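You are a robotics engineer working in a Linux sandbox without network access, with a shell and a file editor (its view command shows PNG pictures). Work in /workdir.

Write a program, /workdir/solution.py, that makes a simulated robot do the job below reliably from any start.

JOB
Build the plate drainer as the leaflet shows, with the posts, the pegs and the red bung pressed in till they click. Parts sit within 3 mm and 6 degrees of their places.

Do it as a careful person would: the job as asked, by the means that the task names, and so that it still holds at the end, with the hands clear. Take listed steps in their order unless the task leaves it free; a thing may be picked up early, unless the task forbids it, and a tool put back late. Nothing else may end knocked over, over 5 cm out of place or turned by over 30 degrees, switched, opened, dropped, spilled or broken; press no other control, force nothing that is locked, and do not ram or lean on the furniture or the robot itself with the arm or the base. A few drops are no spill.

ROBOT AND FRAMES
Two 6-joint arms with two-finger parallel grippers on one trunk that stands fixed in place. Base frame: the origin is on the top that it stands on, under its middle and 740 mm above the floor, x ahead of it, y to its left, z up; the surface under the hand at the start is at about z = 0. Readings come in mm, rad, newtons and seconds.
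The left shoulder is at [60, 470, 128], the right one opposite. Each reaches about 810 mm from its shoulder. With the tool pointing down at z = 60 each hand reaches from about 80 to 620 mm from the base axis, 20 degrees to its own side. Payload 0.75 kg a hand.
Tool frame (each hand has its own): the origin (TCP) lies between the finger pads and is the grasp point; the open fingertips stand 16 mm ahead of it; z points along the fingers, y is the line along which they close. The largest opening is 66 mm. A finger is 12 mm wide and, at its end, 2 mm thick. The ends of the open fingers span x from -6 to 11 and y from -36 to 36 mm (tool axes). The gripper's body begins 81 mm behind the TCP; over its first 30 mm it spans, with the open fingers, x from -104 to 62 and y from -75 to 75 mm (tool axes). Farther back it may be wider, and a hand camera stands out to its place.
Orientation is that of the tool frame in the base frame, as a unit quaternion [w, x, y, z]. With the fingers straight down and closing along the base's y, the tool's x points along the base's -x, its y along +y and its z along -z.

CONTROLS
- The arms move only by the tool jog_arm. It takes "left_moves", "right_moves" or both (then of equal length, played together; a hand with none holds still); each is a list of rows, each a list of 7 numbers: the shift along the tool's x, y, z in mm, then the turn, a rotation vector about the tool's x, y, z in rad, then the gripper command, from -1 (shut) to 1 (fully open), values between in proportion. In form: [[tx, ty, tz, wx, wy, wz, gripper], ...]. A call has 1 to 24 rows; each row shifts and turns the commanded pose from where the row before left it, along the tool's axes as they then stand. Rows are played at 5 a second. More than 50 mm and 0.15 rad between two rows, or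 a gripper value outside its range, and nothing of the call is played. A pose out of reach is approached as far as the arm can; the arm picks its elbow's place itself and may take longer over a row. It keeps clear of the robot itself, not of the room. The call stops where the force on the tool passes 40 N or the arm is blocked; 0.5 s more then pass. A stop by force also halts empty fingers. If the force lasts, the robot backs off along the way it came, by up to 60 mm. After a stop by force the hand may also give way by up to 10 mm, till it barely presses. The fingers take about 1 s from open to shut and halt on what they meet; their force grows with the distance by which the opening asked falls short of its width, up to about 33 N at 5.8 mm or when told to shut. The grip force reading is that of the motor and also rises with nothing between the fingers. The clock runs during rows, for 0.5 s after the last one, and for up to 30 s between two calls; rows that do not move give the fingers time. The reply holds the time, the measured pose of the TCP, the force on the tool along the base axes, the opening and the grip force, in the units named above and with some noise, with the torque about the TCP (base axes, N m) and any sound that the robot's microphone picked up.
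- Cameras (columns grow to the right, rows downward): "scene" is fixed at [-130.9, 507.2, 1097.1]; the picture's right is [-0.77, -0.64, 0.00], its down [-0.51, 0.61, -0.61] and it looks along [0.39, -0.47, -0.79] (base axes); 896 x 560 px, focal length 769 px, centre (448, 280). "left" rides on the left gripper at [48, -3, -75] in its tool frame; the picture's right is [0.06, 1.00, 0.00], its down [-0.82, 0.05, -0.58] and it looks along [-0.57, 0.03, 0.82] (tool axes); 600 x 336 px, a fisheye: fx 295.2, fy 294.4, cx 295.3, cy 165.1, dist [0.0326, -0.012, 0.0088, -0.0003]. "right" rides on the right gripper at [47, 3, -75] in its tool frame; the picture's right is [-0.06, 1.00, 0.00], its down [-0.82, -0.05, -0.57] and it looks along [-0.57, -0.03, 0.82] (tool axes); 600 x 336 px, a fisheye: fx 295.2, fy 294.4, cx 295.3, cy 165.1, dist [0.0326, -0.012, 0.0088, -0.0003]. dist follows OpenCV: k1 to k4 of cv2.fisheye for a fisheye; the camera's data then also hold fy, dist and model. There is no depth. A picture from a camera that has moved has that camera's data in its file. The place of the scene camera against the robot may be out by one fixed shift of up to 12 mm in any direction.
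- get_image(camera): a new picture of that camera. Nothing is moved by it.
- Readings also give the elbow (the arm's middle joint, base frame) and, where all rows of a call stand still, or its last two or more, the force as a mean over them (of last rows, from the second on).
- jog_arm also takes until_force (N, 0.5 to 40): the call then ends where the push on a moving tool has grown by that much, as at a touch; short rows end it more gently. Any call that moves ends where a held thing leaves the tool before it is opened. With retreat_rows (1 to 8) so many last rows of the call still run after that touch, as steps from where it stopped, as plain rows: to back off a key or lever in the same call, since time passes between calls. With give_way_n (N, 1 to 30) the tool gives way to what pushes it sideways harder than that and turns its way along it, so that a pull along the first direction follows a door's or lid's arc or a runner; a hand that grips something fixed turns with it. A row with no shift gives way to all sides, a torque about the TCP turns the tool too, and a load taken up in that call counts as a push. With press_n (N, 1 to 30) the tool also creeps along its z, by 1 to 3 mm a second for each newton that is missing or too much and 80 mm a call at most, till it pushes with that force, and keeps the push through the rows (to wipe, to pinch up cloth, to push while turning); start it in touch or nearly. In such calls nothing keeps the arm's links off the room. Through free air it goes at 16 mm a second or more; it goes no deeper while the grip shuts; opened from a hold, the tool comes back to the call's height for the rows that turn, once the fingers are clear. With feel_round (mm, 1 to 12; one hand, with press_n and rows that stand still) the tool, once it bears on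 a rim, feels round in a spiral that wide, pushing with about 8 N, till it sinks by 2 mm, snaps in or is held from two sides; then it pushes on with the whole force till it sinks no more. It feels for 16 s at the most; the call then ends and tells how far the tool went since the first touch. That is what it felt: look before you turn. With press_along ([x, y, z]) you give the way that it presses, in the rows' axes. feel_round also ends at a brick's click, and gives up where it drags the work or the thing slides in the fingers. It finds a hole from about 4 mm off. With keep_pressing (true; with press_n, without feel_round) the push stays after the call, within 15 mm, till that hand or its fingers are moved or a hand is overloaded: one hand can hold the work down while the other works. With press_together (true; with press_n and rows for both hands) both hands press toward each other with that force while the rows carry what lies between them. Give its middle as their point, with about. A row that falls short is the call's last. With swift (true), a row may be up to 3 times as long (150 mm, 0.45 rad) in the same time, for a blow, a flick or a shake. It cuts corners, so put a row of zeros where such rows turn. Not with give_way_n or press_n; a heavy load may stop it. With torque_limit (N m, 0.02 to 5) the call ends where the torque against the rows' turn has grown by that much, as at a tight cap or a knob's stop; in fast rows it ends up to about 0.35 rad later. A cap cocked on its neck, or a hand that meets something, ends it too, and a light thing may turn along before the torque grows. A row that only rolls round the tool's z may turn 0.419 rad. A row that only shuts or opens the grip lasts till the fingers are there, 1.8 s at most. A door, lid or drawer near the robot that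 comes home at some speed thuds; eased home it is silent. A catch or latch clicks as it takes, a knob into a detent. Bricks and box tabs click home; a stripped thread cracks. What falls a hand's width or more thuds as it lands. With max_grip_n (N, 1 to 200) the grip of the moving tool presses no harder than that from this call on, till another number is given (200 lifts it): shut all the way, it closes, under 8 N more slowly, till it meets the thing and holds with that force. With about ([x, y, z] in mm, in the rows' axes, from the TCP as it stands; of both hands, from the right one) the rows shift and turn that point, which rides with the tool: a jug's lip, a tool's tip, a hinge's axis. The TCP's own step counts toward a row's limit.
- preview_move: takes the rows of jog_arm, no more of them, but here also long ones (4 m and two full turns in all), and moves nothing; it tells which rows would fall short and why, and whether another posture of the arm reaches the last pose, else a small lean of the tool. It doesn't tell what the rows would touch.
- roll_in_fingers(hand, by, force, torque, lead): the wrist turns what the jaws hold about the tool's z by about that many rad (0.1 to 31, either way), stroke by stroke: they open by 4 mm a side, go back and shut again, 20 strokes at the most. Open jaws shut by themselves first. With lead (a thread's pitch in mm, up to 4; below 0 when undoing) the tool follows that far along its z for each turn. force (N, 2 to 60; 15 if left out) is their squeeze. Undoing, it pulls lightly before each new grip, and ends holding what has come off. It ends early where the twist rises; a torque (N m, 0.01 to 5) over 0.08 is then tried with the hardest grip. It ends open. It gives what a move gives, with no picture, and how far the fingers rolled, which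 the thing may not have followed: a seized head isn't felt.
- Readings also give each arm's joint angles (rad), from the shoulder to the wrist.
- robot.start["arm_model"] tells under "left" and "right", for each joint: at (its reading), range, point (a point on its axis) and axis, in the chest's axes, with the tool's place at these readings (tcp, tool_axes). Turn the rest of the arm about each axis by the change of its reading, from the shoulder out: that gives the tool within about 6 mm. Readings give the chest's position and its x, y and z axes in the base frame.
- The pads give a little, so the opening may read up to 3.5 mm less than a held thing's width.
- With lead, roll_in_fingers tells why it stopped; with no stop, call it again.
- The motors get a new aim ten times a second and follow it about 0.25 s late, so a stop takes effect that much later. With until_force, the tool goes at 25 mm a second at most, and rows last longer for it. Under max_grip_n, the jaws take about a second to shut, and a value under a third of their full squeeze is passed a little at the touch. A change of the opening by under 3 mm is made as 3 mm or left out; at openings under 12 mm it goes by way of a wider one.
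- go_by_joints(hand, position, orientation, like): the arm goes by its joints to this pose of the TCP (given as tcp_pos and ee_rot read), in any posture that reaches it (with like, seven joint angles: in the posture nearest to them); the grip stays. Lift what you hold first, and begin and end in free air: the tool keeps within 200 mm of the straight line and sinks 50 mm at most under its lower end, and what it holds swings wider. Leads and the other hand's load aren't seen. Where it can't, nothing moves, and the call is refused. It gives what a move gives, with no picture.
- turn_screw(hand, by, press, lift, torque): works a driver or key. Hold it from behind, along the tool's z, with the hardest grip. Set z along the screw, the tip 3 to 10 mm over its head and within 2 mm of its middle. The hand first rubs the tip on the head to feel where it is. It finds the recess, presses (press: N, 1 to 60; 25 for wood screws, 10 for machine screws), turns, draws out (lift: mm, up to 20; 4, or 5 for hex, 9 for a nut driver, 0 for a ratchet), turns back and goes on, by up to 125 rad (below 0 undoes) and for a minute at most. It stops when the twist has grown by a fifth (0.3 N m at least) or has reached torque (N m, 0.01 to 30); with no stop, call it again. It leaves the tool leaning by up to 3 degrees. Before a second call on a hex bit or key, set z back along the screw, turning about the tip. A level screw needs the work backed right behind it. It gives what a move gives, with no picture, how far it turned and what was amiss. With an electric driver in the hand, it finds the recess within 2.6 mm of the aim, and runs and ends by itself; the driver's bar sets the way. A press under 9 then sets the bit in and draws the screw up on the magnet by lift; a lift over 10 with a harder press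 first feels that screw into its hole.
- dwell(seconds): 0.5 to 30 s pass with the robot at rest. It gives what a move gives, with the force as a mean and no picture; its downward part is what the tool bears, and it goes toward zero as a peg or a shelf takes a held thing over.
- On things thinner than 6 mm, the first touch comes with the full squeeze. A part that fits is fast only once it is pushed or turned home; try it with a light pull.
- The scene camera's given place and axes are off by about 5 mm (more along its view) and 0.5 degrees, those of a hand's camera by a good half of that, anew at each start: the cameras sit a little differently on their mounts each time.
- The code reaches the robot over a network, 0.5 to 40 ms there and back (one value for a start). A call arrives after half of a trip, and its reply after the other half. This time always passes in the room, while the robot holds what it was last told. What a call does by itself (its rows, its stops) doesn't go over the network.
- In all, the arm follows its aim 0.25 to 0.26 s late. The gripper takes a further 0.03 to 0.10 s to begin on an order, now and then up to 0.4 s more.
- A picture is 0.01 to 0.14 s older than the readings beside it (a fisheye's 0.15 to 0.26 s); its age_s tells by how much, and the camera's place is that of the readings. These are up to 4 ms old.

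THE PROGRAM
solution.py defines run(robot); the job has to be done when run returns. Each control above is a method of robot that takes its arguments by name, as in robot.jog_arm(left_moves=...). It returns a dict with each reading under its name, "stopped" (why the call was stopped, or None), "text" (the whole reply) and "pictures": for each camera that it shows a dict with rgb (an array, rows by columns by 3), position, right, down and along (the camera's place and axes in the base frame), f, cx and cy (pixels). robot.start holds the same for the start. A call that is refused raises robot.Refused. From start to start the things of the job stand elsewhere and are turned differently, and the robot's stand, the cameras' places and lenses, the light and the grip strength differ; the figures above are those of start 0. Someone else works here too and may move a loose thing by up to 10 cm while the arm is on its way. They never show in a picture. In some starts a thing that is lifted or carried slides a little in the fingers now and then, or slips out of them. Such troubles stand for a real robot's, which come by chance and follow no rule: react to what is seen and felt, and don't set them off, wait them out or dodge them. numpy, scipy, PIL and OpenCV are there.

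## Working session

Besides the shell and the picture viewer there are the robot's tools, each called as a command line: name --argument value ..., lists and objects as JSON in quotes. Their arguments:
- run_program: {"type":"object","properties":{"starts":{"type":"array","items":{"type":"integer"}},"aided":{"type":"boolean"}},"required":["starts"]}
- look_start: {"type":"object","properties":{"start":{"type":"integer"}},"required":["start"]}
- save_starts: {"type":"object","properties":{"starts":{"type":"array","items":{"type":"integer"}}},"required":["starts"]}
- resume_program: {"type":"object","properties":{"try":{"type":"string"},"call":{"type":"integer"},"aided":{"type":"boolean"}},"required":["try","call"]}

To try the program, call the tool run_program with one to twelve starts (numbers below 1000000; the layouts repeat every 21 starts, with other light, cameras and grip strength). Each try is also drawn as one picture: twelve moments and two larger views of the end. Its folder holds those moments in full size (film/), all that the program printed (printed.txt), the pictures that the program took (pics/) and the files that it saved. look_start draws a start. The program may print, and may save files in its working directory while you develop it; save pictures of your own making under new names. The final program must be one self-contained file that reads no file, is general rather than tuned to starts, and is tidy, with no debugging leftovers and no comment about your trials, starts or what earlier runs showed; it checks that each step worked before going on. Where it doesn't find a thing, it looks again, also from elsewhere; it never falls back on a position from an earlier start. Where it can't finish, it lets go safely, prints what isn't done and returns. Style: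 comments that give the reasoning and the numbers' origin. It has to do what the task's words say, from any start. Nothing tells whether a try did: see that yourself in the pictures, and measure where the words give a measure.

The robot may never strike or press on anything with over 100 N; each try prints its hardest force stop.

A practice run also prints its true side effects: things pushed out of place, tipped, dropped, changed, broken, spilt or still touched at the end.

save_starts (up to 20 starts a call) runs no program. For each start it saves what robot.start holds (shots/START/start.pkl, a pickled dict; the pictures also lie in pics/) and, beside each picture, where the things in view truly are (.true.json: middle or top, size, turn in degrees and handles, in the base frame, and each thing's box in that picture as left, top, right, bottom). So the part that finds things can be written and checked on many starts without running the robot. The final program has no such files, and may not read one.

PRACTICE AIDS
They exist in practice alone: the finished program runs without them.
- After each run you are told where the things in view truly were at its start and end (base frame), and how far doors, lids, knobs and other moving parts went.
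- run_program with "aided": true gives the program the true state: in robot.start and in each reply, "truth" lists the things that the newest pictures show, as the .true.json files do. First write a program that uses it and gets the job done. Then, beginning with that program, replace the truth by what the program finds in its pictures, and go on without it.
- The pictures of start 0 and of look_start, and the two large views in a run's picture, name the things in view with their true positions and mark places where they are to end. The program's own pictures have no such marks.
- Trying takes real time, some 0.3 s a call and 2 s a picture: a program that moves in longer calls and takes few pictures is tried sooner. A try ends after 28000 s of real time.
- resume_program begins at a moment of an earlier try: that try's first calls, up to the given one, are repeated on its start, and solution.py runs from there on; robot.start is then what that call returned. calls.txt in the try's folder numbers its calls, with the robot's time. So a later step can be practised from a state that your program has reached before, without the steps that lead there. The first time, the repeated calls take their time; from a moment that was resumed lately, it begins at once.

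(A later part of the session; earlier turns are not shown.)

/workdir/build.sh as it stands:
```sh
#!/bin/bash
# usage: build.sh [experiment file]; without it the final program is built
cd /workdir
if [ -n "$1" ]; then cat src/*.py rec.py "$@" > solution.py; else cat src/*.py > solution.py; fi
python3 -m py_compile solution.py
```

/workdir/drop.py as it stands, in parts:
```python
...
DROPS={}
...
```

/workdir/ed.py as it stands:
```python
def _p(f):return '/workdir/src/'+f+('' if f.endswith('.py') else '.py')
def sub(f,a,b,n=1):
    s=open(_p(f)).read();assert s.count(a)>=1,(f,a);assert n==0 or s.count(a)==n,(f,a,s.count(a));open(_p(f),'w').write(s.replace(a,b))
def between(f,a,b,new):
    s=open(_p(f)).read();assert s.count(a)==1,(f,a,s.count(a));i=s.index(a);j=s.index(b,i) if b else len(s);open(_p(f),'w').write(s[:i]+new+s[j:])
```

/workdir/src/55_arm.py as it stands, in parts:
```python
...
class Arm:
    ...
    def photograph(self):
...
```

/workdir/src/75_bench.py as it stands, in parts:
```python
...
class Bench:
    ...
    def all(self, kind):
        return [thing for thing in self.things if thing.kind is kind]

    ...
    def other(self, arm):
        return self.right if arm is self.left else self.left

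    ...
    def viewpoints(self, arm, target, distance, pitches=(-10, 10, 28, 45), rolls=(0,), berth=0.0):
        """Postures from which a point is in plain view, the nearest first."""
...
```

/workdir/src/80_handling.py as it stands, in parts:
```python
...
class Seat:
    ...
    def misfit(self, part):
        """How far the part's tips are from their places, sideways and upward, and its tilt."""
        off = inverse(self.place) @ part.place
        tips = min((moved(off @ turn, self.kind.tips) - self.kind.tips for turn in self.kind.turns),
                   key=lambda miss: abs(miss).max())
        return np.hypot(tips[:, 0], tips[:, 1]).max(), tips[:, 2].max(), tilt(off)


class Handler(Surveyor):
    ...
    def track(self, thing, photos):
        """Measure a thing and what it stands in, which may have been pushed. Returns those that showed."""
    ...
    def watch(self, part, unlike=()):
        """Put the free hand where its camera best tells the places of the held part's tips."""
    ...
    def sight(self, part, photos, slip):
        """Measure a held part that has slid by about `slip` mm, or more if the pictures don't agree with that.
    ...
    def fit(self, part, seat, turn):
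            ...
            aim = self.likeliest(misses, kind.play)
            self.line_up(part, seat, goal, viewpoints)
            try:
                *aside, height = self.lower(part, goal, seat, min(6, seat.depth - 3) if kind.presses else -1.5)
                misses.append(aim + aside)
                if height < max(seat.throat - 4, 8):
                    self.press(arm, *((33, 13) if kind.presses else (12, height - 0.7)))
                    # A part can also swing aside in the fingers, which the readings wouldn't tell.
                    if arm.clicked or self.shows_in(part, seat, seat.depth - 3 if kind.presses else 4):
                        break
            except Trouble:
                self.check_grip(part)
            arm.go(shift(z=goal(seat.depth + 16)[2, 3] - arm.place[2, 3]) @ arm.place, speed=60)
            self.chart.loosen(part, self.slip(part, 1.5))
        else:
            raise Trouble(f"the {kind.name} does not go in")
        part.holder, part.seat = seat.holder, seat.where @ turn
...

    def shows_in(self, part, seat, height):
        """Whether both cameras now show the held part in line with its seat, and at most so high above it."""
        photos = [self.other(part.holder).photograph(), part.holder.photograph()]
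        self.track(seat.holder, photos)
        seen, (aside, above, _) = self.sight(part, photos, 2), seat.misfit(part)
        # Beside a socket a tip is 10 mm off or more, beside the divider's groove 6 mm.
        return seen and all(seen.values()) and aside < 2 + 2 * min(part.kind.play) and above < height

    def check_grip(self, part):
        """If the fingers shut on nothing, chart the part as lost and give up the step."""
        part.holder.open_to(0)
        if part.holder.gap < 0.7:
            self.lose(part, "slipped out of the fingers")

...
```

View /workdir/v/a.png

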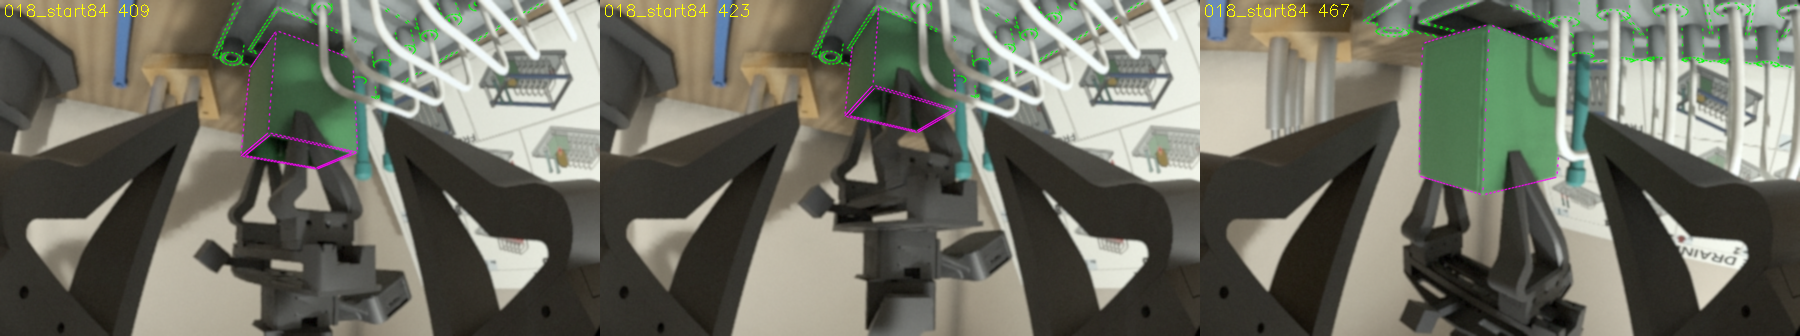

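```bash
cd /workdir; cat > e.py <<'EOF'
from ed import *
between('80_handling','    def shows_in(self','    def check_grip(self','''    def shows_in(self, part, seat, height, viewpoints):
        """Whether both cameras now show the held part in line with its seat, and at most so high above it."""
        for looks_left in (2, 1, 0):
            photos = [self.other(part.holder).photograph(), part.holder.photograph()]
            self.track(seat.holder, photos)
            seen, (aside, above, _) = self.sight(part, photos, 2), seat.misfit(part)
            # Beside a socket a tip is 10 mm off or more, beside the divider's groove 6 mm.
            if aside > 2 + 2 * min(part.kind.play) or above > height:
                break
            if seen and all(seen.values()):
                return True
            if looks_left:
                viewpoints.append(self.watch(part, viewpoints))
        return False

''')
sub('80_handling','self.shows_in(part, seat, seat.depth - 3 if kind.presses else 4)','self.shows_in(part, seat, seat.depth - 3 if kind.presses else 4, viewpoints)')
EOF
python3 e.py; grep -n "def shows_in" -A18 src/80_handling.py; cat src/30_photo.py src/70_space.py
```

```text
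295:    def shows_in(self, part, seat, height, viewpoints):
296-        """Whether both cameras now show the held part in line with its seat, and at most so high above it."""
297-        for looks_left in (2, 1, 0):
298-            photos = [self.other(part.holder).photograph(), part.holder.photograph()]
299-            self.track(seat.holder, photos)
300-            seen, (aside, above, _) = self.sight(part, photos, 2), seat.misfit(part)
301-            # Beside a socket a tip is 10 mm off or more, beside the divider's groove 6 mm.
302-            if aside > 2 + 2 * min(part.kind.play) or above > height:
303-                break
304-            if seen and all(seen.values()):
305-                return True
306-            if looks_left:
307-                viewpoints.append(self.watch(part, viewpoints))
308-        return False
309-
310-    def check_grip(self, part):
311-        """If the fingers shut on nothing, chart the part as lost and give up the step."""
312-        part.holder.open_to(0)
313-        if part.holder.gap < 0.7:
# ---------------------------------------------------------------------------------------------
# Pictures: the lens, edges and paints.
# ---------------------------------------------------------------------------------------------

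def climb(draws, scores, sizes, stages):
    """Hill climbing by random steps. Returns several distinct leaders, the best first.

    `sizes` tells how far a unit of each coordinate moves the shape. A stage names the coarseness
    for `scores`, how far to scatter the leaders, how far apart to keep them and how many.
    """
    random = np.random.default_rng(0)
    for coarseness, scatter, apart, count in stages:
        if scatter:
            more = np.repeat(draws, 1200 // len(draws), 0)
            draws = np.vstack([draws, more + random.normal(size=more.shape) * np.minimum(scatter / sizes, 0.6)])
        draws, leaders = draws[np.argsort(-scores(draws, coarseness))], []
        while len(draws) and len(leaders) < count:
            leaders.append(draws[0])
            draws = draws[np.linalg.norm((draws - draws[0]) * sizes, axis=1) > apart]
        draws = np.array(leaders)
    return draws


class Photo:
    def __init__(self, picture):
        self.focal = np.array([picture["f"], picture["fy"]], np.float32)
        self.centre = np.array([picture["cx"], picture["cy"]], np.float32)
        self.bend = np.array(picture["dist"], np.float32)
        self.rgb = cv2.GaussianBlur(np.asarray(picture["rgb"], np.float32), (0, 0), 0.6)
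        self.size = np.array(self.rgb.shape[1::-1])
        self.cover([])

    def bent(self, angle):
        """OpenCV's fisheye model: the factor by which the lens stretches an angle off its axis."""
        a, k = np.minimum(angle, 1.4) ** 2, self.bend
        return 1 + a * (k[0] + a * (k[1] + a * (k[2] + a * k[3])))

    def project(self, points):
        off = np.sqrt(points[..., 0] ** 2 + points[..., 1] ** 2) + 1e-9
        angle = np.arctan2(off, points[..., 2])
        scale = angle * self.bent(angle) / off
        return np.stack([points[..., i] * scale * self.focal[i] + self.centre[i] for i in (0, 1)], -1)

    def cells(self, turns, shifts, points, scale, low, high):
        """For many poses at once: the rows and columns of some points in a window of a scaled-down map."""
        seen = np.float32(turns) @ np.float32(points).T + np.float32(shifts[..., None])
        at = (self.project(seen.transpose(0, 2, 1)) + 0.5) / scale
        return tuple(np.clip(at[..., i] - np.float32(low[i]), 0, int(high[i] - low[i] - 1)).astype(int) for i in (1, 0))

    def rays(self, pixels):
        flat = (np.asarray(pixels, float) - self.centre) / self.focal
        angle = off = np.linalg.norm(flat, axis=-1, keepdims=True) + 1e-9
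        for _ in range(6):
            angle = off / self.bent(angle)
        return np.concatenate([flat * np.sin(angle) / off, np.cos(angle)], -1)

    def cover(self, bodies):
        """Rule out the picture's border and, with the same margin, all that lies behind some convex bodies."""
        self.clear = np.pad(np.ones(self.size[::-1] - 6, np.uint8), 3)
        for corners in bodies:
            i, j = np.triu_indices(len(corners), 1)
            share = np.linspace(0, 1, 7)[:, None, None]
            pixels = self.project(corners[i] * share + corners[j] * (1 - share)).reshape(-1, 2)
            hull = cv2.convexHull(pixels.round().astype(np.int32))
            cv2.fillConvexPoly(self.clear, hull, 0)
            cv2.polylines(self.clear, [hull], True, 0, 6)

    def shows(self, pixels):
        at = np.clip(pixels.round().astype(int), 0, self.size - 1)
        return self.clear[at[..., 1], at[..., 0]] > 0

    @staticmethod
    def hidden(points, others):
        """Which points lie behind one of some (shape, pose) pairs, all in the camera's frame."""
        hidden, sight = np.zeros(len(points), bool), unit(points)
        for other, place in others:
            middle = moved(place, other.middle)
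            near = middle @ middle - np.maximum(sight @ middle, 0) ** 2 < (other.radius + 1) ** 2
            if near.any():
                back = inverse(place)
                hidden[near] |= other.hides(back[:3, 3], moved(back, points[near]), 1.0, 4.0)
        return hidden

    def edges(self, shape, place, others=()):
        """The shape's edge points in view: points, pixels, normals in the picture, cues."""
        eye = inverse(place)[:3, 3]
        point, tangent, side, cue = shape.facing(eye)
        seen = moved(place, point)
        pixel = self.project(seen)
        keep = np.flatnonzero(self.shows(pixel))
        keep = keep[~shape.hides(eye, point[keep], -0.2, 3.5)]
        keep = keep[~self.hidden(seen[keep], others)]
        point, pixel = point[keep], pixel[keep]
        along = unit(self.project(moved(place, point + 0.1 * tangent[keep])) - pixel)
        normal = along[:, ::-1] * (1, -1)
        inward = dots(normal, self.project(moved(place, point + 0.1 * side[keep])) - pixel)
        return point, pixel, normal * np.where(inward < 0, -1, 1)[:, None], cue[keep]

    def slopes(self, place, point):
        """How each point's pixel moves with a nudge of the shape: points x 2 x 6."""
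        pixel = self.project(moved(place, point))
        by_shift = np.stack([self.project(moved(place, point + 0.01 * e)) - pixel for e in (X, Y, Z)], 2) / 0.01
        return np.concatenate([by_shift, np.cross(point[:, None], by_shift)], 2)

    def promise(self, shape, place, others, alike):
        """The information on a shape's pose to be hoped for; edges before things coloured `alike` give little."""
        point, _, normal, _ = self.edges(shape, place, others)
        rows = np.einsum("ni,nij->nj", normal, self.slopes(place, point))
        return (rows.T * np.where(self.hidden(5 * moved(place, point), alike), 0.1, 1)) @ rows

    @staticmethod
    def contrast(slope, level, weights):
        """Contrast per pixel, and the cosine between the change of colour and a cue's weights."""
        change = slope / level
        return np.sqrt(dots(slope, slope)) / level.mean(-1), dots(change, weights) / np.sqrt(dots(change, change) + 1e-12)

    @staticmethod
    def suits(agree, cue):
        """An edge counts only where the colour changes the way that its cue expects."""
        return np.clip(5 * agree + (cue == ANY), 0, 1)

    def crossings(self, pixel, normal, cue, reach):
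        """Along each normal: where edges cross it (px) and how clear each is (0 to 1)."""
        steps = np.arange(-reach - 1, reach + 1.01, 0.5)
        if not len(pixel):
            return np.zeros((2, 0, 1))
        line = pixel[:, None] + normal[:, None] * steps[:, None]
        profile = 0
        for aside in (-1.2, 0, 1.2):
            at = (line + aside * (normal[:, ::-1] * (1, -1))[:, None]).astype(np.float32)
            profile = profile + cv2.remap(self.rgb, at, None, cv2.INTER_CUBIC, borderMode=cv2.BORDER_REPLICATE) / 3
        slope = profile[:, 2:] - profile[:, :-2]
        clear, agree = self.contrast(slope, cv2.blur(profile, (9, 1))[:, 1:-1] + 25, CUES[cue][:, None])
        clear = clear * self.suits(agree, cue[:, None]) * self.shows(line[:, 1:-1])
        size = np.linalg.norm(slope, axis=2)
        before, here, after = size[:, :-2], size[:, 1:-1], size[:, 2:]
        peak = (here > before) & (here >= after)
        where = steps[2:-2] + 0.25 * peak * (before - after) / np.minimum(before - 2 * here + after, -1e-6)
        clear = clear[:, 1:-1] ** 2
        # The cameras' grain gives contrasts of about 0.02 a pixel; a plain edge gives 0.1 or more.
        return where, peak * clear / (clear + 0.06 ** 2)

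    def edge_layers(self, low, high, cue):
        """For a window of the picture at half size, and 12 directions: the edges that suit a cue."""
        window = np.s_[2 * low[1]:2 * high[1], 2 * low[0]:2 * high[0]]
        small = cv2.resize(self.rgb[window], None, fx=0.5, fy=0.5, interpolation=cv2.INTER_AREA)
        level = cv2.blur(small, (3, 3)) + 25
        dx, dy = (cv2.Sobel(small, -1, *d, scale=1 / 8) for d in ((1, 0), (0, 1)))
        angles = np.arange(6, dtype=np.float32)[:, None, None, None] * np.pi / 6
        size, agree = self.contrast(dx * np.cos(angles) + dy * np.sin(angles), level, CUES[cue].astype(np.float32))
        layers = np.concatenate([size * self.suits(agree, cue), size * self.suits(-agree, cue)])
        layers *= (layers > 0.88 * layers.max(0)) * self.clear[window][::2, ::2]
        return layers ** 2 / (layers ** 2 + 0.08 ** 2)

    @staticmethod
    def nearness(layer, blur):
        """How near each pixel is to an edge. Clutter has edges everywhere, so the local mean is taken off."""
        disc = cv2.getStructuringElement(cv2.MORPH_ELLIPSE, (2 * blur - 1,) * 2)
        layer = cv2.GaussianBlur(cv2.dilate(layer, disc), (0, 0), 0.7 * blur)
        return layer - 0.7 * cv2.blur(layer, (8 * blur + 5,) * 2)

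    @property
    def tints(self):
        """Logarithms of blue over red, of green over their mean, and of brightness."""
        red, green, blue = np.log(np.maximum(self.rgb, 0) + 4).transpose(2, 0, 1)
        return np.dstack([blue - red, green - (red + blue) / 2, green])

    def against(self, wood):
        """The tints less those of the wood, which takes out the camera's colour cast and exposure."""
        tints = self.tints
        unlike = abs(tints[..., 0] - wood[0]) + (self.clear == 0)
        return tints - np.r_[wood, np.median(tints[unlike <= max(0.1, np.percentile(unlike, 5)), 2])]

    def stain(self, paint, wood, alike):
        """At half size: 1 where a paint shows, 0 where not, 0.4 where things coloured `alike` leave it open."""
        tints = self.against(wood).astype(np.float32)
        mask = cv2.inRange(tints, *paint) > 0
        if paint == WHITE:      # white wire differs from pale plastic only by being thin and brighter
            mask &= cv2.morphologyEx(tints[..., 2], cv2.MORPH_TOPHAT, np.ones((13, 13))) > 0.12
        mask = cv2.dilate(np.float32(mask), np.ones((4, 4)))[1::2, 1::2]
        explained = np.zeros_like(mask)
        explained[mask > 0] = self.hidden(3000 * self.rays(2 * np.argwhere(mask)[:, ::-1] + 0.5), alike)
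        return np.where(self.clear[::2, ::2], mask * (1 - 0.6 * cv2.dilate(explained, np.ones((5, 5)))), 0.4)

    def scan(self, table, bodies, halo, wood, swing):
        """Rough places on the table, as (score, pose), at which some points fall on their paints.

        `bodies` maps paints to points; the `halo` points lie round them and should miss the paints.
        """
        tints, random, eye = self.against(wood).astype(np.float32), np.random.default_rng(0), inverse(table)
        maps, draws = [], []
        for paint, points in bodies.items():
            mask = cv2.inRange(tints, *paint) // 255 * self.clear
            layer = cv2.dilate(mask, np.ones((3, 3))).astype(np.float32)
            maps.append({blur: (cv2.GaussianBlur(layer, (0, 0), blur) - 0.5) * self.clear for blur in (1, 2)})
            # A draw supposes that a painted pixel shows one of the points, at a random heading.
            rays = self.rays(np.argwhere(mask)[:, ::-1]) @ eye[:3, :3].T
            rays = rays[rays[:, 2] < -eye[2, 3] / 800]
            if len(rays) < 12:
                return []
            ray, point, yaw = random.choice(rays, 6000), random.choice(points, 6000), random.uniform(-swing, swing, 6000)
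            hit = eye[:3, 3] + ray * ((point[:, 2] - eye[2, 3]) / ray[:, 2])[:, None]
            draws.append(np.c_[(hit - Rotation.from_rotvec(np.outer(yaw, Z)).apply(point))[:, :2] / 100, yaw])
        samples = [random.choice(points, 48) for points in bodies.values()]

        def pixels(draws, points):
            turns = table[:3, :3] @ Rotation.from_rotvec(np.outer(draws[:, 2], Z)).as_matrix()
            return self.cells(turns, moved(table, draws * (100, 100, 0)), points, 1, (0, 0), self.size)

        def scores(draws, blur):
            around = pixels(draws, halo)
            return np.mean([layers[blur][pixels(draws, points)].mean(1) - 0.6 * layers[blur][around].mean(1)
                            for layers, points in zip(maps, samples)], 0) - (abs(wrap(draws[:, 2])) > swing)

        sizes = np.array([100, 100, np.hypot(halo[:, 0], halo[:, 1]).mean()])
        best = climb(np.vstack(draws), scores, sizes, [(2, 0, 25, 30), (2, 12, 25, 15), (1, 5, 25, 8), (1, 2, 30, 4)])
        return [(score, on_table(100 * x, 100 * y, yaw)) for score, (x, y, yaw) in zip(scores(best, 1), best)]

# ---------------------------------------------------------------------------------------------
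# Planning: postures and ways that keep an arm clear of everything known.
# ---------------------------------------------------------------------------------------------

FAR, NEAR = 16.0, 2.5       # clearances: for quick moves (the tool sags by up to 10 mm), for slow ones
STANDOFF = 60.0             # the hand comes straight at a part, and leaves it, over this distance


def strain(angles):
    """How unhandy a posture is: a stretched arm and a straight or twisted wrist place badly."""
    return (2 * max(0.9 - angles[2], 0) + 2 * max(0.8 - angles[4], 0) + 0.4 * abs(angles[3])
            + max(abs(angles[5]) - 2.3, 0) + 2 * max(angles[2] - 2.4, 0))


def effort(a, b):
    return float(np.linalg.norm((a - b) * (1, 1, 1, 0.4, 0.5, 0.3)))


def load(opening, part=None, seat=None):
    """Balls, in the tool's frame, for the hand and what it holds."""
    balls = hand_balls(round(opening))
    return balls if part is None else np.vstack([balls, moved_balls(part.seat if seat is None else seat, part.kind.shape.balls)])


class Space:
    """A snapshot of what one arm has to keep clear of."""

    def __init__(self, arm, things, other_arm):
        self.arm, self.other_arm = arm, other_arm
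        self.solids = [(thing.kind, inverse(thing.place)) for thing in things]
        bounds = np.array([thing.kind.shape.bounds for thing in things])
        self.middles = np.array([moved(thing.place, b.mean(0)) for thing, b in zip(things, bounds)])
        self.halves = np.array([abs(thing.place[:3, :3]) @ (b[1] - b[0]) / 2 for thing, b in zip(things, bounds)])

    @staticmethod
    def between(a, b):
        return (cdist(a[:, :3], b[:, :3]) - a[:, 3:] - b[:, 3]).min()

    def gap(self, balls, least):
        """The distance from some balls to the nearest thing, or `least` if that is less."""
        outside = np.maximum(abs(balls[:, None, :3] - self.middles) - self.halves, 0)
        rough = (np.sqrt(dots(outside, outside)) - balls[:, 3:]).min(0)
        for (kind, back), distance in zip(self.solids, rough):
            if distance < least + kind.berth:
                least = kind.shape.gap(moved_balls(back, balls), least + kind.berth) - kind.berth
        return least

    def clearance(self, angles, in_hand, enough=60.0):
        balls = self.arm.balls(angles, in_hand)
        links, hand = balls[:-len(in_hand)], balls[-len(in_hand):]
        # Links are drawn generously, so the hand may come right up to those of its own arm.
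        own = self.between(links[:-3], hand) + 20
        # Fingertips may graze the table when they take something off it.
        table = (balls[:, 2] - balls[:, 3]).min() + NEAR + 1
        return self.gap(balls, min(enough, own, table, self.between(balls, self.other_arm) - 6))

    def stretch(self, first, last, in_hand, seed=None):
        """The postures at both ends of a straight move, and its clearance; None if it won't do."""
        count, path, least = int(np.linalg.norm(last[:3, 3] - first[:3, 3]) / 15) + 2, [seed], FAR
        for share in np.linspace(0, 1, count):
            path.append(self.arm.solve(blend(first, last, share), path[-1]))
            if self.arm.ease(path[-1]) < 0:
                return None
            least = min(least, self.clearance(path[-1], in_hand, least))
            if least < NEAR:
                return None
        return path[1], path[-1], least

    def room(self, angles, in_hand):
        """The clearance on a journey: small things on the table aren't charted, so the hand stays over them."""
        hand = moved_balls(self.arm.true_pose(angles), in_hand)
        return min(self.clearance(angles, in_hand), (hand[:, 2] - hand[:, 3]).min() - 25)

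    def passable(self, a, b, in_hand, want):
        """Whether the joints may run straight from a to b; tight ends must widen out on the way."""
        ends = [self.room(angles, in_hand) - 1.5 for angles in (a, b)]
        probes = np.array([self.arm.balls(angles, in_hand)[:, :3] for angles in np.linspace(a, b, 5)])
        length = 4 * np.linalg.norm(np.diff(probes, axis=0), axis=2).max() + 1e-6
        gone = 0.0
        while gone < length:
            need = min(want - 1.5, ends[0] + 0.1 * gone, ends[1] + 0.1 * (length - gone))
            spare = self.room(a + (b - a) * gone / length, in_hand) - need
            if spare < 0:
                return False
            gone += max(spare, 8)
        return True

    def route(self, goal, in_hand, want):
        """A way to a posture, or None. Ways grow from both ends till they meet: first through
        higher and drawn-in postures, then through random ones near those reached so far."""
        start, arm, random = self.arm.angles, self.arm, np.random.default_rng(0)
        if self.passable(start, goal, in_hand, want):
            return [goal]
        anchors, trees = [start, goal, (start + goal) / 2], ([[start]], [[goal]])
        vias = [arm.solve(shift(z=rise) @ arm.true_pose(q), q) for q in anchors for rise in (50, 110, 170)]
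        vias += [q - np.array([0, lean, 0, 0, 0, 0]) for q in anchors for lean in (0.15, 0.35)]
        vias = sorted((q for q in vias if q is not None), key=lambda q: effort(start, q) + effort(q, goal))
        strays = (tree[random.integers(len(tree))][-1] + random.normal((0, -0.1, -0.1, 0, 0, 0), 0.25)
                  for tree in trees * 150)
        for via in chain(vias, strays):
            if arm.ease(via) < 0 or self.room(via, in_hand) < want:
                continue
            for tree in trees:
                for way in sorted(tree, key=lambda way: effort(way[-1], via))[:3]:
                    if self.passable(way[-1], via, in_hand, want):
                        tree.append(way + [via])
                        break
            if all(tree[-1][-1] is via for tree in trees):
                return self.shortened(trees[0][-1] + trees[1][-1][-2::-1], in_hand, want)
        return None

    def shortened(self, way, in_hand, want):
        """A way's postures after its first, less those that can be cut out."""
        if len(way) == 1:
            return []
        skip = next((i for i in range(len(way) - 1, 1, -1) if self.passable(way[0], way[i], in_hand, want)), 1)
        return [way[skip]] + self.shortened(way[skip:], in_hand, want)

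    def visits(self, frame, kind, grasp, seat, rise, count=5):
        """Ways to have a hand at a part that stands at `frame`: (cost, turn), the best first.

        The open hand must be able to come and go along its fingers, and the shut one to carry the
        part, which has the pose `seat` in the hand, straight up or down over `rise`.
        """
        postures = [(self.arm.posture(frame @ turn @ inverse(seat)), turn) for turn in kind.turns]
        postures = sorted((p for p in postures if self.arm.ease(p[0]) > -0.25), key=lambda p: strain(p[0]))
        found, shut = [], load(grasp.width)
        for rough, turn in postures:
            tool = frame @ turn @ inverse(seat)
            coming = self.stretch(tool, tool @ shift(z=-STANDOFF), load(grasp.opening), rough)
            lifting = coming and self.stretch(tool, shift(z=rise) @ tool, shut, coming[0])
            if lifting:
                found.append((strain(coming[0]) + 4 / min(coming[2], lifting[2]), turn))
                if len(found) == count:
                    break
        return sorted(found, key=lambda visit: visit[0])
```

```bash
cd /workdir; cat > plan.py <<'EOF'
_run0=run
def run(robot):
    global PLAN
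    r=np.random.default_rng(int(abs(robot.start['left_tcp_pos'][0]*10+robot.start['right_tcp_pos'][1]*1000)))
    def d(up=60,roll=25):return (*r.uniform(-15,15,2),r.uniform(0,up),r.uniform(-roll,roll))
    PLAN=[0,9,11,12,13,14,15,16,17,18]
    DROPS.update({'bung':[d()],'caddy':[d(70)],'long rail':[d(),None,None,d()],'short rail':[d(),None,None,d()]})
    _run0(robot)
EOF
./build.sh drop.py plan.py; python3 fake.py quick 3 2>&1 | tail; cat fake.py | head -80
```

```text
== 3
Fitting a bung: test drop.
Fitting a caddy: test drop.
Fitting a long rail: test drop.
Fitting a short rail: test drop.
Fitting a short rail: test drop.
real 23 rss 110 cpu 24
"""Kinematic stand-in for the robot, to catch crashes before a real try."""
import pickle,numpy as np,sys,os,time
ns={};exec(open('/workdir/solution.py').read(),ns);globals().update({k:v for k,v in ns.items() if k[0]!='_'})
FG={'left':5,'right':5}
class Fake:
    class Refused(Exception):pass
    def __init__(s,n):
        s.start=pickle.load(open(f'/workdir/shots/{n%21}/start.pkl','rb'));s.A={d:Arm(s,d) for d in('left','right')};s.o=dict(s.start,pictures={},stopped=None,text='')
    def jog_arm(s,**k):
        for d,a in s.A.items():
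            for r in k.get(d+'_moves',[]):
                assert np.linalg.norm(r[:3])<=50 and np.linalg.norm(r[3:6])<=.15
                g=a.chain.forward(a.command)[0]@nudge(np.array(r[:6]))
                for _ in range(4):t,J=a.chain.slopes(a.command);a.command=a.command+np.linalg.lstsq(J,pose_error(g,t),rcond=None)[0]
                a.angles=np.clip(a.angles,a.command-a.lag(a.command,np.ones(6)),a.command-a.lag(a.command,-np.ones(6)))
                s.o[d+'_finger_gap']=max(33*(r[6]+1),FG[d])
            t=a.chain.forward(a.angles)[0];q=Rotation.from_matrix(t[:3,:3]).as_quat()
            s.o[d+'_tcp_pos']=t[:3,3];s.o[d+'_ee_rot']=[q[3],*q[:3]];s.o[d+'_joint angles']=np.insert(a.angles,2,0)
        return dict(s.o)
    def get_image(s,camera):
        a=s.A[camera];c=a.chain.forward(a.angles)[0]@a.given_mount
        return dict(text='',pictures={camera:dict(s.start['pictures'][camera],rgb=np.zeros((336,600,3),np.uint8)+9,position=c[:3,3],right=c[:3,0],down=c[:3,1],along=c[:3,2])})
class _F:
    support=.8;merit=9
    def __init__(s,p):s.photo=p
Bench.measure=lambda B,t,ps:[_F(p) for p in ps]
Bench.accept=lambda B,t,fs,l:{f.photo:True for f in fs}
_r=Handler.reach_for
def _r2(B,arm,part,g,t):
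    FG[arm.side]=max(g.width-1,0);return _r(B,arm,part,g,t)
Handler.reach_for=_r2
def _press(B,arm,most,travel):arm.clicked=most>20
Handler.press=_press
exec(open('/workdir/xt.py').read())
ROOMS={1:(744,-637),18:(744,-686)}
def survey(B):
    T={}
    for name,x,y,yaw in TRUE[n%21]:T.setdefault(name,[]).append(on_table(x,y,yaw*DEG))
    b=T['drainer base'][0];lx=b[0,3]+130
    if n%21==10:lx=545
    B.add(ROOM,on_table(*ROOMS.get(n%21,(744,-585)),0),flat(10,1));B.add(LEAFLET,on_table(lx,b[1,3],0),flat(10,1));B.add(LEAFLET,on_table(542,510,0),flat(10,1))
    base=B.add(BASE,b,flat(1,.3))
    h=T['plate hoop'];c=np.mean([t[:3,3] for t in h],0)
    stand=B.add(STAND,pose(c,h[0][:3,:3]),flat(5,1.5));block=B.add(BLOCK,T['corner post'][0]@shift(45,20),flat(5,2))
    for H in(stand,block):
        for k,s in PACKED[H.kind]:B.add(k,s,spread(.2,.3),H)
    for name,k in(('spoon caddy',CADDY),('drain bung',BUNG),('long rail',LONG_RAIL),('short rail',SHORT_RAIL)):
        for t in T.get(name,[]):B.add(k,t,flat(5,2))
    for a in B.arms:a.photograph()
    return base
Surveyor.survey=survey
if len(sys.argv)>1 and sys.argv[1]=='quick':
    sys.argv.pop(1);Handler.watch=lambda B,p,u=():B.other(p.holder).angles
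if __name__=='__main__':
  for n in map(int,sys.argv[1:]):
    os.makedirs(f'/tmp/f_start{n}',exist_ok=True);os.chdir(f'/tmp/f_start{n}');ns['_LOG'][0]=None;print('==',n,flush=True);ns['run'](Fake(n))
```

run_program --starts '[1,3,4,6,8,10]' --aided true

```text
start 1: the program ran to its end; ended at 1065 s after 695 calls; force stops 0; side effects: none; picture: runs/019_start1/film.png
truly, at the start (base frame, mm): drainer base middle [404.0, -223.0, 16.0], turned -90.0 degrees; plate hoop middle [401.0, 131.0, 52.0], turned -110.0 degrees; plate hoop middle [391.0, 103.0, 52.0], turned -110.0 degrees; plate hoop middle [381.0, 75.0, 52.0], turned -110.0 degrees; plate hoop middle [370.0, 47.0, 52.0], turned -110.0 degrees; plate hoop middle [360.0, 19.0, 52.0], turned -110.0 degrees; plate hoop middle [350.0, -10.0, 52.0], turned -110.0 degrees; spoon caddy middle [451.0, -516.0, 43.0], turned -106.0 degrees; caddy divider middle [411.0, 160.0, 81.0], turned -20.0 degrees; long rail middle [135.0, -191.0, 5.0], turned 56.0 degrees; short rail middle [248.0, 49.0, 5.0], turned -95.0 degrees; long rail middle [316.0, -603.0, 5.0], turned -9.0 degrees; short rail middle [500.0, 77.0, 5.0], turned -88.0 degrees; drain bung middle [575.0, 170.0, 13.0], turned -70.0 degrees; corner post middle [206.0, -451.0, 60.0], turned -57.0 degrees; corner post middle [230.0, -489.0, 60.0], turned -57.0 degrees
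truly, at the end (base frame, mm): drainer base middle [405.0, -223.0, 16.0], turned -89.0 degrees; plate hoop middle [401.0, 131.0, 52.0], turned -110.0 degrees; plate hoop middle [391.0, 103.0, 52.0], turned -110.0 degrees; plate hoop middle [381.0, 75.0, 52.0], turned -110.0 degrees; plate hoop middle [370.0, 47.0, 52.0], turned -110.0 degrees; plate hoop middle [360.0, 18.0, 52.0], turned -110.0 degrees; plate hoop middle [350.0, -10.0, 52.0], turned -110.0 degrees; spoon caddy middle [375.0, -313.0, 51.0], turned -89.0 degrees; caddy divider middle [411.0, 160.0, 81.0], turned -20.0 degrees; long rail middle [489.0, -222.0, 103.0], turned -89.0 degrees; short rail middle [403.0, -90.0, 109.0], turned -179.0 degrees; long rail middle [316.0, -603.0, 5.0], turned -9.0 degrees; short rail middle [406.0, -357.0, 109.0], turned 1.0 degrees; drain bung middle [182.0, 93.0, 10.0], turned -152.0 degrees; corner post middle [319.0, -90.0, 66.0], turned 17.0 degrees; corner post middle [322.0, -358.0, 66.0], turned -30.0 degrees
Fitting a bung: test drop.
Fitting a bung: the bung can't be brought to its seat.
Fitting a bung: test: gave up.
SKIP bung Missing('test: gave up')
Fitting a caddy: test drop.
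Fitting a long rail: test drop.
Fitting a long rail: the long rail is out of reach.
Fitting a long rail: the long rail is out of reach.
Fitting a long rail: the long rail is out of reach.
Fitting a long rail: the long rail is out of reach.
Fitting a long rail: the long rail is out of reach.
Fitting a long rail: the long rail is out of reach.
Fitting a long rail: the long rail is out of reach.
Fitting a long rail: the long rail is out of reach.
SKIP long rail Trouble('the long rail is out of reach')
Fitting a short rail: test drop.
Fitting a short rail: test drop.
real 1515 rss 308 cpu 230

start 3: the program ran to its end; ended at 904 s after 582 calls; force stops 0; side effects: none; picture: runs/019_start3/film.png
truly, at the start (base frame, mm): drainer base middle [397.0, -180.0, 16.0], turned -81.0 degrees; plate hoop middle [344.0, 192.0, 52.0], turned -97.0 degrees; plate hoop middle [340.0, 162.0, 52.0], turned -97.0 degrees; plate hoop middle [337.0, 133.0, 52.0], turned -97.0 degrees; plate hoop middle [333.0, 103.0, 52.0], turned -97.0 degrees; plate hoop middle [329.0, 73.0, 52.0], turned -97.0 degrees; plate hoop middle [326.0, 43.0, 52.0], turned -97.0 degrees; spoon caddy middle [468.0, -448.0, 43.0], turned -99.0 degrees; caddy divider middle [348.0, 222.0, 81.0], turned -7.0 degrees; long rail middle [230.0, -6.0, 5.0], turned -95.0 degrees; short rail middle [127.0, 226.0, 5.0], turned -143.0 degrees; long rail middle [107.0, -179.0, 5.0], turned 73.0 degrees; short rail middle [588.0, 134.0, 5.0], turned -175.0 degrees; drain bung middle [166.0, 5.0, 13.0], turned -39.0 degrees; corner post middle [334.0, -396.0, 60.0], turned -110.0 degrees; corner post middle [319.0, -439.0, 60.0], turned -110.0 degrees
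truly, at the end (base frame, mm): drainer base middle [398.0, -177.0, 16.0], turned -81.0 degrees; plate hoop middle [344.0, 192.0, 52.0], turned -97.0 degrees; plate hoop middle [340.0, 162.0, 52.0], turned -97.0 degrees; plate hoop middle [337.0, 133.0, 52.0], turned -97.0 degrees; plate hoop middle [333.0, 103.0, 52.0], turned -97.0 degrees; plate hoop middle [329.0, 73.0, 52.0], turned -97.0 degrees; plate hoop middle [326.0, 43.0, 52.0], turned -97.0 degrees; spoon caddy middle [421.0, -529.0, 29.0], turned 110.0 degrees; caddy divider middle [348.0, 222.0, 81.0], turned -7.0 degrees; long rail middle [481.0, -164.0, 103.0], turned 99.0 degrees; short rail middle [419.0, -310.0, 113.0], turned 9.0 degrees; long rail middle [315.0, -191.0, 103.0], turned -81.0 degrees; short rail middle [377.0, -45.0, 113.0], turned -171.0 degrees; drain bung middle [67.0, 42.0, 10.0], turned -170.0 degrees; corner post middle [502.0, -296.0, 66.0], turned -20.0 degrees; corner post middle [336.0, -323.0, 66.0], turned -50.0 degrees
Fitting a bung: test drop.
Fitting a bung: the bung is out of reach.
Fitting a bung: the bung is out of reach.
Fitting a bung: the bung is out of reach.
Fitting a bung: the bung is out of reach.
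Fitting a bung: the bung is out of reach.
Fitting a bung: the bung is out of reach.
Fitting a bung: the bung is out of reach.
SKIP bung Trouble('the bung is out of reach')
Fitting a caddy: test drop.
Fitting a caddy: test: gave up.
SKIP caddy Missing('test: gave up')
Fitting a long rail: test drop.
Fitting a short rail: test drop.
Fitting a short rail: test drop.
real 1326 rss 318 cpu 179

start 4: the program ran to its end; ended at 893 s after 602 calls; force stops 0; side effects: none; picture: runs/019_start4/film.png
truly, at the start (base frame, mm): drainer base middle [409.0, -158.0, 16.0], turned -93.0 degrees; plate hoop middle [289.0, 186.0, 52.0], turned -82.0 degrees; plate hoop middle [293.0, 156.0, 52.0], turned -82.0 degrees; plate hoop middle [297.0, 126.0, 52.0], turned -82.0 degrees; plate hoop middle [301.0, 97.0, 52.0], turned -82.0 degrees; plate hoop middle [305.0, 67.0, 52.0], turned -82.0 degrees; plate hoop middle [309.0, 37.0, 52.0], turned -82.0 degrees; spoon caddy middle [429.0, -413.0, 43.0], turned -14.0 degrees; caddy divider middle [285.0, 216.0, 81.0], turned 8.0 degrees; long rail middle [161.0, -245.0, 5.0], turned -103.0 degrees; short rail middle [446.0, 134.0, 5.0], turned -91.0 degrees; long rail middle [366.0, -535.0, 5.0], turned -2.0 degrees; short rail middle [631.0, 123.0, 5.0], turned 28.0 degrees; drain bung middle [162.0, 39.0, 13.0], turned 54.0 degrees; corner post middle [281.0, -358.0, 60.0], turned -91.0 degrees; corner post middle [280.0, -403.0, 60.0], turned -91.0 degrees
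truly, at the end (base frame, mm): drainer base middle [412.0, -154.0, 16.0], turned -93.0 degrees; plate hoop middle [289.0, 186.0, 52.0], turned -82.0 degrees; plate hoop middle [293.0, 156.0, 52.0], turned -82.0 degrees; plate hoop middle [297.0, 126.0, 52.0], turned -82.0 degrees; plate hoop middle [301.0, 97.0, 52.0], turned -82.0 degrees; plate hoop middle [305.0, 67.0, 52.0], turned -82.0 degrees; plate hoop middle [309.0, 37.0, 52.0], turned -82.0 degrees; spoon caddy middle [376.0, -241.0, 51.0], turned 87.0 degrees; caddy divider middle [285.0, 216.0, 81.0], turned 8.0 degrees; long rail middle [495.0, -159.0, 103.0], turned 87.0 degrees; short rail middle [420.0, -20.0, 113.0], turned -3.0 degrees; long rail middle [328.0, -149.0, 103.0], turned -93.0 degrees; short rail middle [404.0, -288.0, 113.0], turned 177.0 degrees; drain bung middle [73.0, 137.0, 10.0], turned 43.0 degrees; corner post middle [504.0, -25.0, 66.0], turned 11.0 degrees; corner post middle [320.0, -283.0, 66.0], turned -34.0 degrees
Fitting a bung: test drop.
Fitting a bung: test: gave up.
SKIP bung Missing('test: gave up')
Fitting a caddy: test drop.
Fitting a long rail: test drop.
Fitting a long rail: test drop.
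Fitting a short rail: test drop.
Fitting a short rail: test drop.
real 1315 rss 302 cpu 134

start 6: the program ran to its end; ended at 864 s after 544 calls; force stops 0; side effects: none; picture: runs/019_start6/film.png
truly, at the start (base frame, mm): drainer base middle [399.0, -177.0, 16.0], turned -88.0 degrees; plate hoop middle [344.0, 173.0, 52.0], turned -66.0 degrees; plate hoop middle [356.0, 146.0, 52.0], turned -66.0 degrees; plate hoop middle [368.0, 119.0, 52.0], turned -66.0 degrees; plate hoop middle [380.0, 91.0, 52.0], turned -66.0 degrees; plate hoop middle [392.0, 64.0, 52.0], turned -66.0 degrees; plate hoop middle [405.0, 36.0, 52.0], turned -66.0 degrees; spoon caddy middle [566.0, -482.0, 43.0], turned 74.0 degrees; caddy divider middle [332.0, 201.0, 81.0], turned 24.0 degrees; long rail middle [233.0, -36.0, 5.0], turned -87.0 degrees; short rail middle [98.0, 221.0, 5.0], turned -19.0 degrees; long rail middle [130.0, -222.0, 5.0], turned 103.0 degrees; short rail middle [608.0, 153.0, 5.0], turned 118.0 degrees; drain bung middle [156.0, 37.0, 13.0], turned 52.0 degrees; corner post middle [213.0, -304.0, 60.0], turned -91.0 degrees; corner post middle [212.0, -349.0, 60.0], turned -91.0 degrees
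truly, at the end (base frame, mm): drainer base middle [398.0, -177.0, 16.0], turned -88.0 degrees; plate hoop middle [344.0, 173.0, 52.0], turned -66.0 degrees; plate hoop middle [356.0, 146.0, 52.0], turned -66.0 degrees; plate hoop middle [368.0, 119.0, 52.0], turned -66.0 degrees; plate hoop middle [380.0, 91.0, 52.0], turned -66.0 degrees; plate hoop middle [392.0, 64.0, 52.0], turned -66.0 degrees; plate hoop middle [405.0, 36.0, 52.0], turned -66.0 degrees; spoon caddy middle [536.0, -530.0, 29.0], turned -107.0 degrees; caddy divider middle [332.0, 201.0, 81.0], turned 24.0 degrees; long rail middle [315.0, -180.0, 103.0], turned -88.0 degrees; short rail middle [393.0, -44.0, 113.0], turned -178.0 degrees; long rail middle [481.0, -174.0, 103.0], turned -88.0 degrees; short rail middle [404.0, -311.0, 113.0], turned 2.0 degrees; drain bung middle [166.0, -18.0, 10.0], turned -148.0 degrees; corner post middle [477.0, -40.0, 66.0], turned 15.0 degrees; corner post middle [319.0, -314.0, 66.0], turned 107.0 degrees
Fitting a bung: test drop.
Fitting a bung: test: gave up.
SKIP bung Missing('test: gave up')
Fitting a caddy: test drop.
Fitting a caddy: test: gave up.
SKIP caddy Missing('test: gave up')
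Fitting a long rail: test drop.
Fitting a short rail: test drop.
Fitting a short rail: test drop.
real 1253 rss 304 cpu 144

start 8: the program ran to its end; ended at 810 s after 552 calls; force stops 0; side effects: none; picture: runs/019_start8/film.png
truly, at the start (base frame, mm): drainer base middle [385.0, -185.0, 16.0], turned -83.0 degrees; plate hoop middle [326.0, 167.0, 52.0], turned -90.0 degrees; plate hoop middle [326.0, 137.0, 52.0], turned -90.0 degrees; plate hoop middle [326.0, 107.0, 52.0], turned -90.0 degrees; plate hoop middle [326.0, 77.0, 52.0], turned -90.0 degrees; plate hoop middle [327.0, 47.0, 52.0], turned -90.0 degrees; plate hoop middle [327.0, 17.0, 52.0], turned -90.0 degrees; spoon caddy middle [511.0, -493.0, 43.0], turned -101.0 degrees; caddy divider middle [326.0, 197.0, 81.0], turned 0.0 degrees; long rail middle [155.0, 148.0, 5.0], turned 79.0 degrees; short rail middle [482.0, 164.0, 5.0], turned -116.0 degrees; long rail middle [106.0, -190.0, 5.0], turned 118.0 degrees; short rail middle [610.0, 167.0, 5.0], turned 106.0 degrees; drain bung middle [252.0, 269.0, 13.0], turned 165.0 degrees; corner post middle [197.0, -381.0, 60.0], turned -91.0 degrees; corner post middle [196.0, -426.0, 60.0], turned -91.0 degrees
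truly, at the end (base frame, mm): drainer base middle [385.0, -185.0, 16.0], turned -83.0 degrees; plate hoop middle [326.0, 167.0, 52.0], turned -90.0 degrees; plate hoop middle [326.0, 137.0, 52.0], turned -90.0 degrees; plate hoop middle [326.0, 107.0, 52.0], turned -90.0 degrees; plate hoop middle [326.0, 77.0, 52.0], turned -90.0 degrees; plate hoop middle [327.0, 47.0, 52.0], turned -90.0 degrees; plate hoop middle [327.0, 17.0, 52.0], turned -90.0 degrees; spoon caddy middle [364.0, -278.0, 51.0], turned -83.0 degrees; caddy divider middle [326.0, 197.0, 81.0], turned 0.0 degrees; long rail middle [302.0, -194.0, 103.0], turned 97.0 degrees; short rail middle [369.0, -52.0, 113.0], turned -173.0 degrees; long rail middle [468.0, -175.0, 103.0], turned 97.0 degrees; short rail middle [609.0, 168.0, 5.0], turned 118.0 degrees; drain bung middle [370.0, -57.0, 22.0], turned 69.0 degrees; corner post middle [286.0, -61.0, 66.0], turned -142.0 degrees; corner post middle [318.0, -328.0, 66.0], turned -24.0 degrees
Fitting a bung: test drop.
Fitting a caddy: test drop.
Fitting a long rail: test drop.
Fitting a short rail: test drop.
Fitting a short rail: test drop.
Fitting a short rail: the short rail is out of reach.
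Fitting a short rail: the short rail is out of reach.
Fitting a short rail: the short rail is out of reach.
Fitting a short rail: the short rail is out of reach.
Fitting a short rail: the short rail is out of reach.
Fitting a short rail: the short rail is out of reach.
Fitting a short rail: the short rail is out of reach.
SKIP short rail Trouble('the short rail is out of reach')
real 1169 rss 305 cpu 132

start 10: the program ran to its end; ended at 818 s after 522 calls; force stops 0; side effects: none; picture: runs/019_start10/film.png
truly, at the start (base frame, mm): drainer base middle [378.0, -186.0, 16.0], turned -92.0 degrees; plate hoop middle [284.0, 157.0, 52.0], turned -89.0 degrees; plate hoop middle [285.0, 127.0, 52.0], turned -89.0 degrees; plate hoop middle [285.0, 97.0, 52.0], turned -89.0 degrees; plate hoop middle [286.0, 67.0, 52.0], turned -89.0 degrees; plate hoop middle [286.0, 37.0, 52.0], turned -89.0 degrees; plate hoop middle [286.0, 7.0, 52.0], turned -89.0 degrees; spoon caddy middle [505.0, -480.0, 43.0], turned -145.0 degrees; caddy divider middle [284.0, 187.0, 81.0], turned 1.0 degrees; long rail middle [99.0, 36.0, 5.0], turned -82.0 degrees; short rail middle [556.0, 183.0, 5.0], turned -174.0 degrees; long rail middle [122.0, -261.0, 5.0], turned -39.0 degrees; short rail middle [514.0, -82.0, 5.0], turned 91.0 degrees; drain bung middle [573.0, 237.0, 13.0], turned 173.0 degrees; corner post middle [328.0, -385.0, 60.0], turned -93.0 degrees; corner post middle [325.0, -430.0, 60.0], turned -93.0 degrees
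truly, at the end (base frame, mm): drainer base middle [377.0, -184.0, 16.0], turned -91.0 degrees; plate hoop middle [284.0, 157.0, 52.0], turned -89.0 degrees; plate hoop middle [285.0, 127.0, 52.0], turned -89.0 degrees; plate hoop middle [285.0, 97.0, 52.0], turned -89.0 degrees; plate hoop middle [286.0, 67.0, 52.0], turned -89.0 degrees; plate hoop middle [286.0, 37.0, 52.0], turned -89.0 degrees; plate hoop middle [286.0, 7.0, 52.0], turned -89.0 degrees; spoon caddy middle [470.0, -496.0, 29.0], turned 22.0 degrees; caddy divider middle [284.0, 187.0, 81.0], turned 1.0 degrees; long rail middle [294.0, -181.0, 103.0], turned -91.0 degrees; short rail middle [381.0, -49.0, 113.0], turned 179.0 degrees; long rail middle [461.0, -186.0, 103.0], turned -91.0 degrees; short rail middle [166.0, -40.0, 5.0], turned 90.0 degrees; drain bung middle [567.0, 280.0, 10.0], turned -159.0 degrees; corner post middle [465.0, -52.0, 66.0], turned -2.0 degrees; corner post middle [458.0, -320.0, 66.0], turned -45.0 degrees
Fitting a bung: test drop.
Fitting a bung: test: gave up.
SKIP bung Missing('test: gave up')
Fitting a caddy: test drop.
Fitting a caddy: test: gave up.
SKIP caddy Missing('test: gave up')
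Fitting a long rail: test drop.
Fitting a short rail: test drop.
Fitting a short rail: test drop.
Fitting a short rail: test: gave up.
SKIP short rail Missing('test: gave up')
real 1227 rss 303 cpu 154
```

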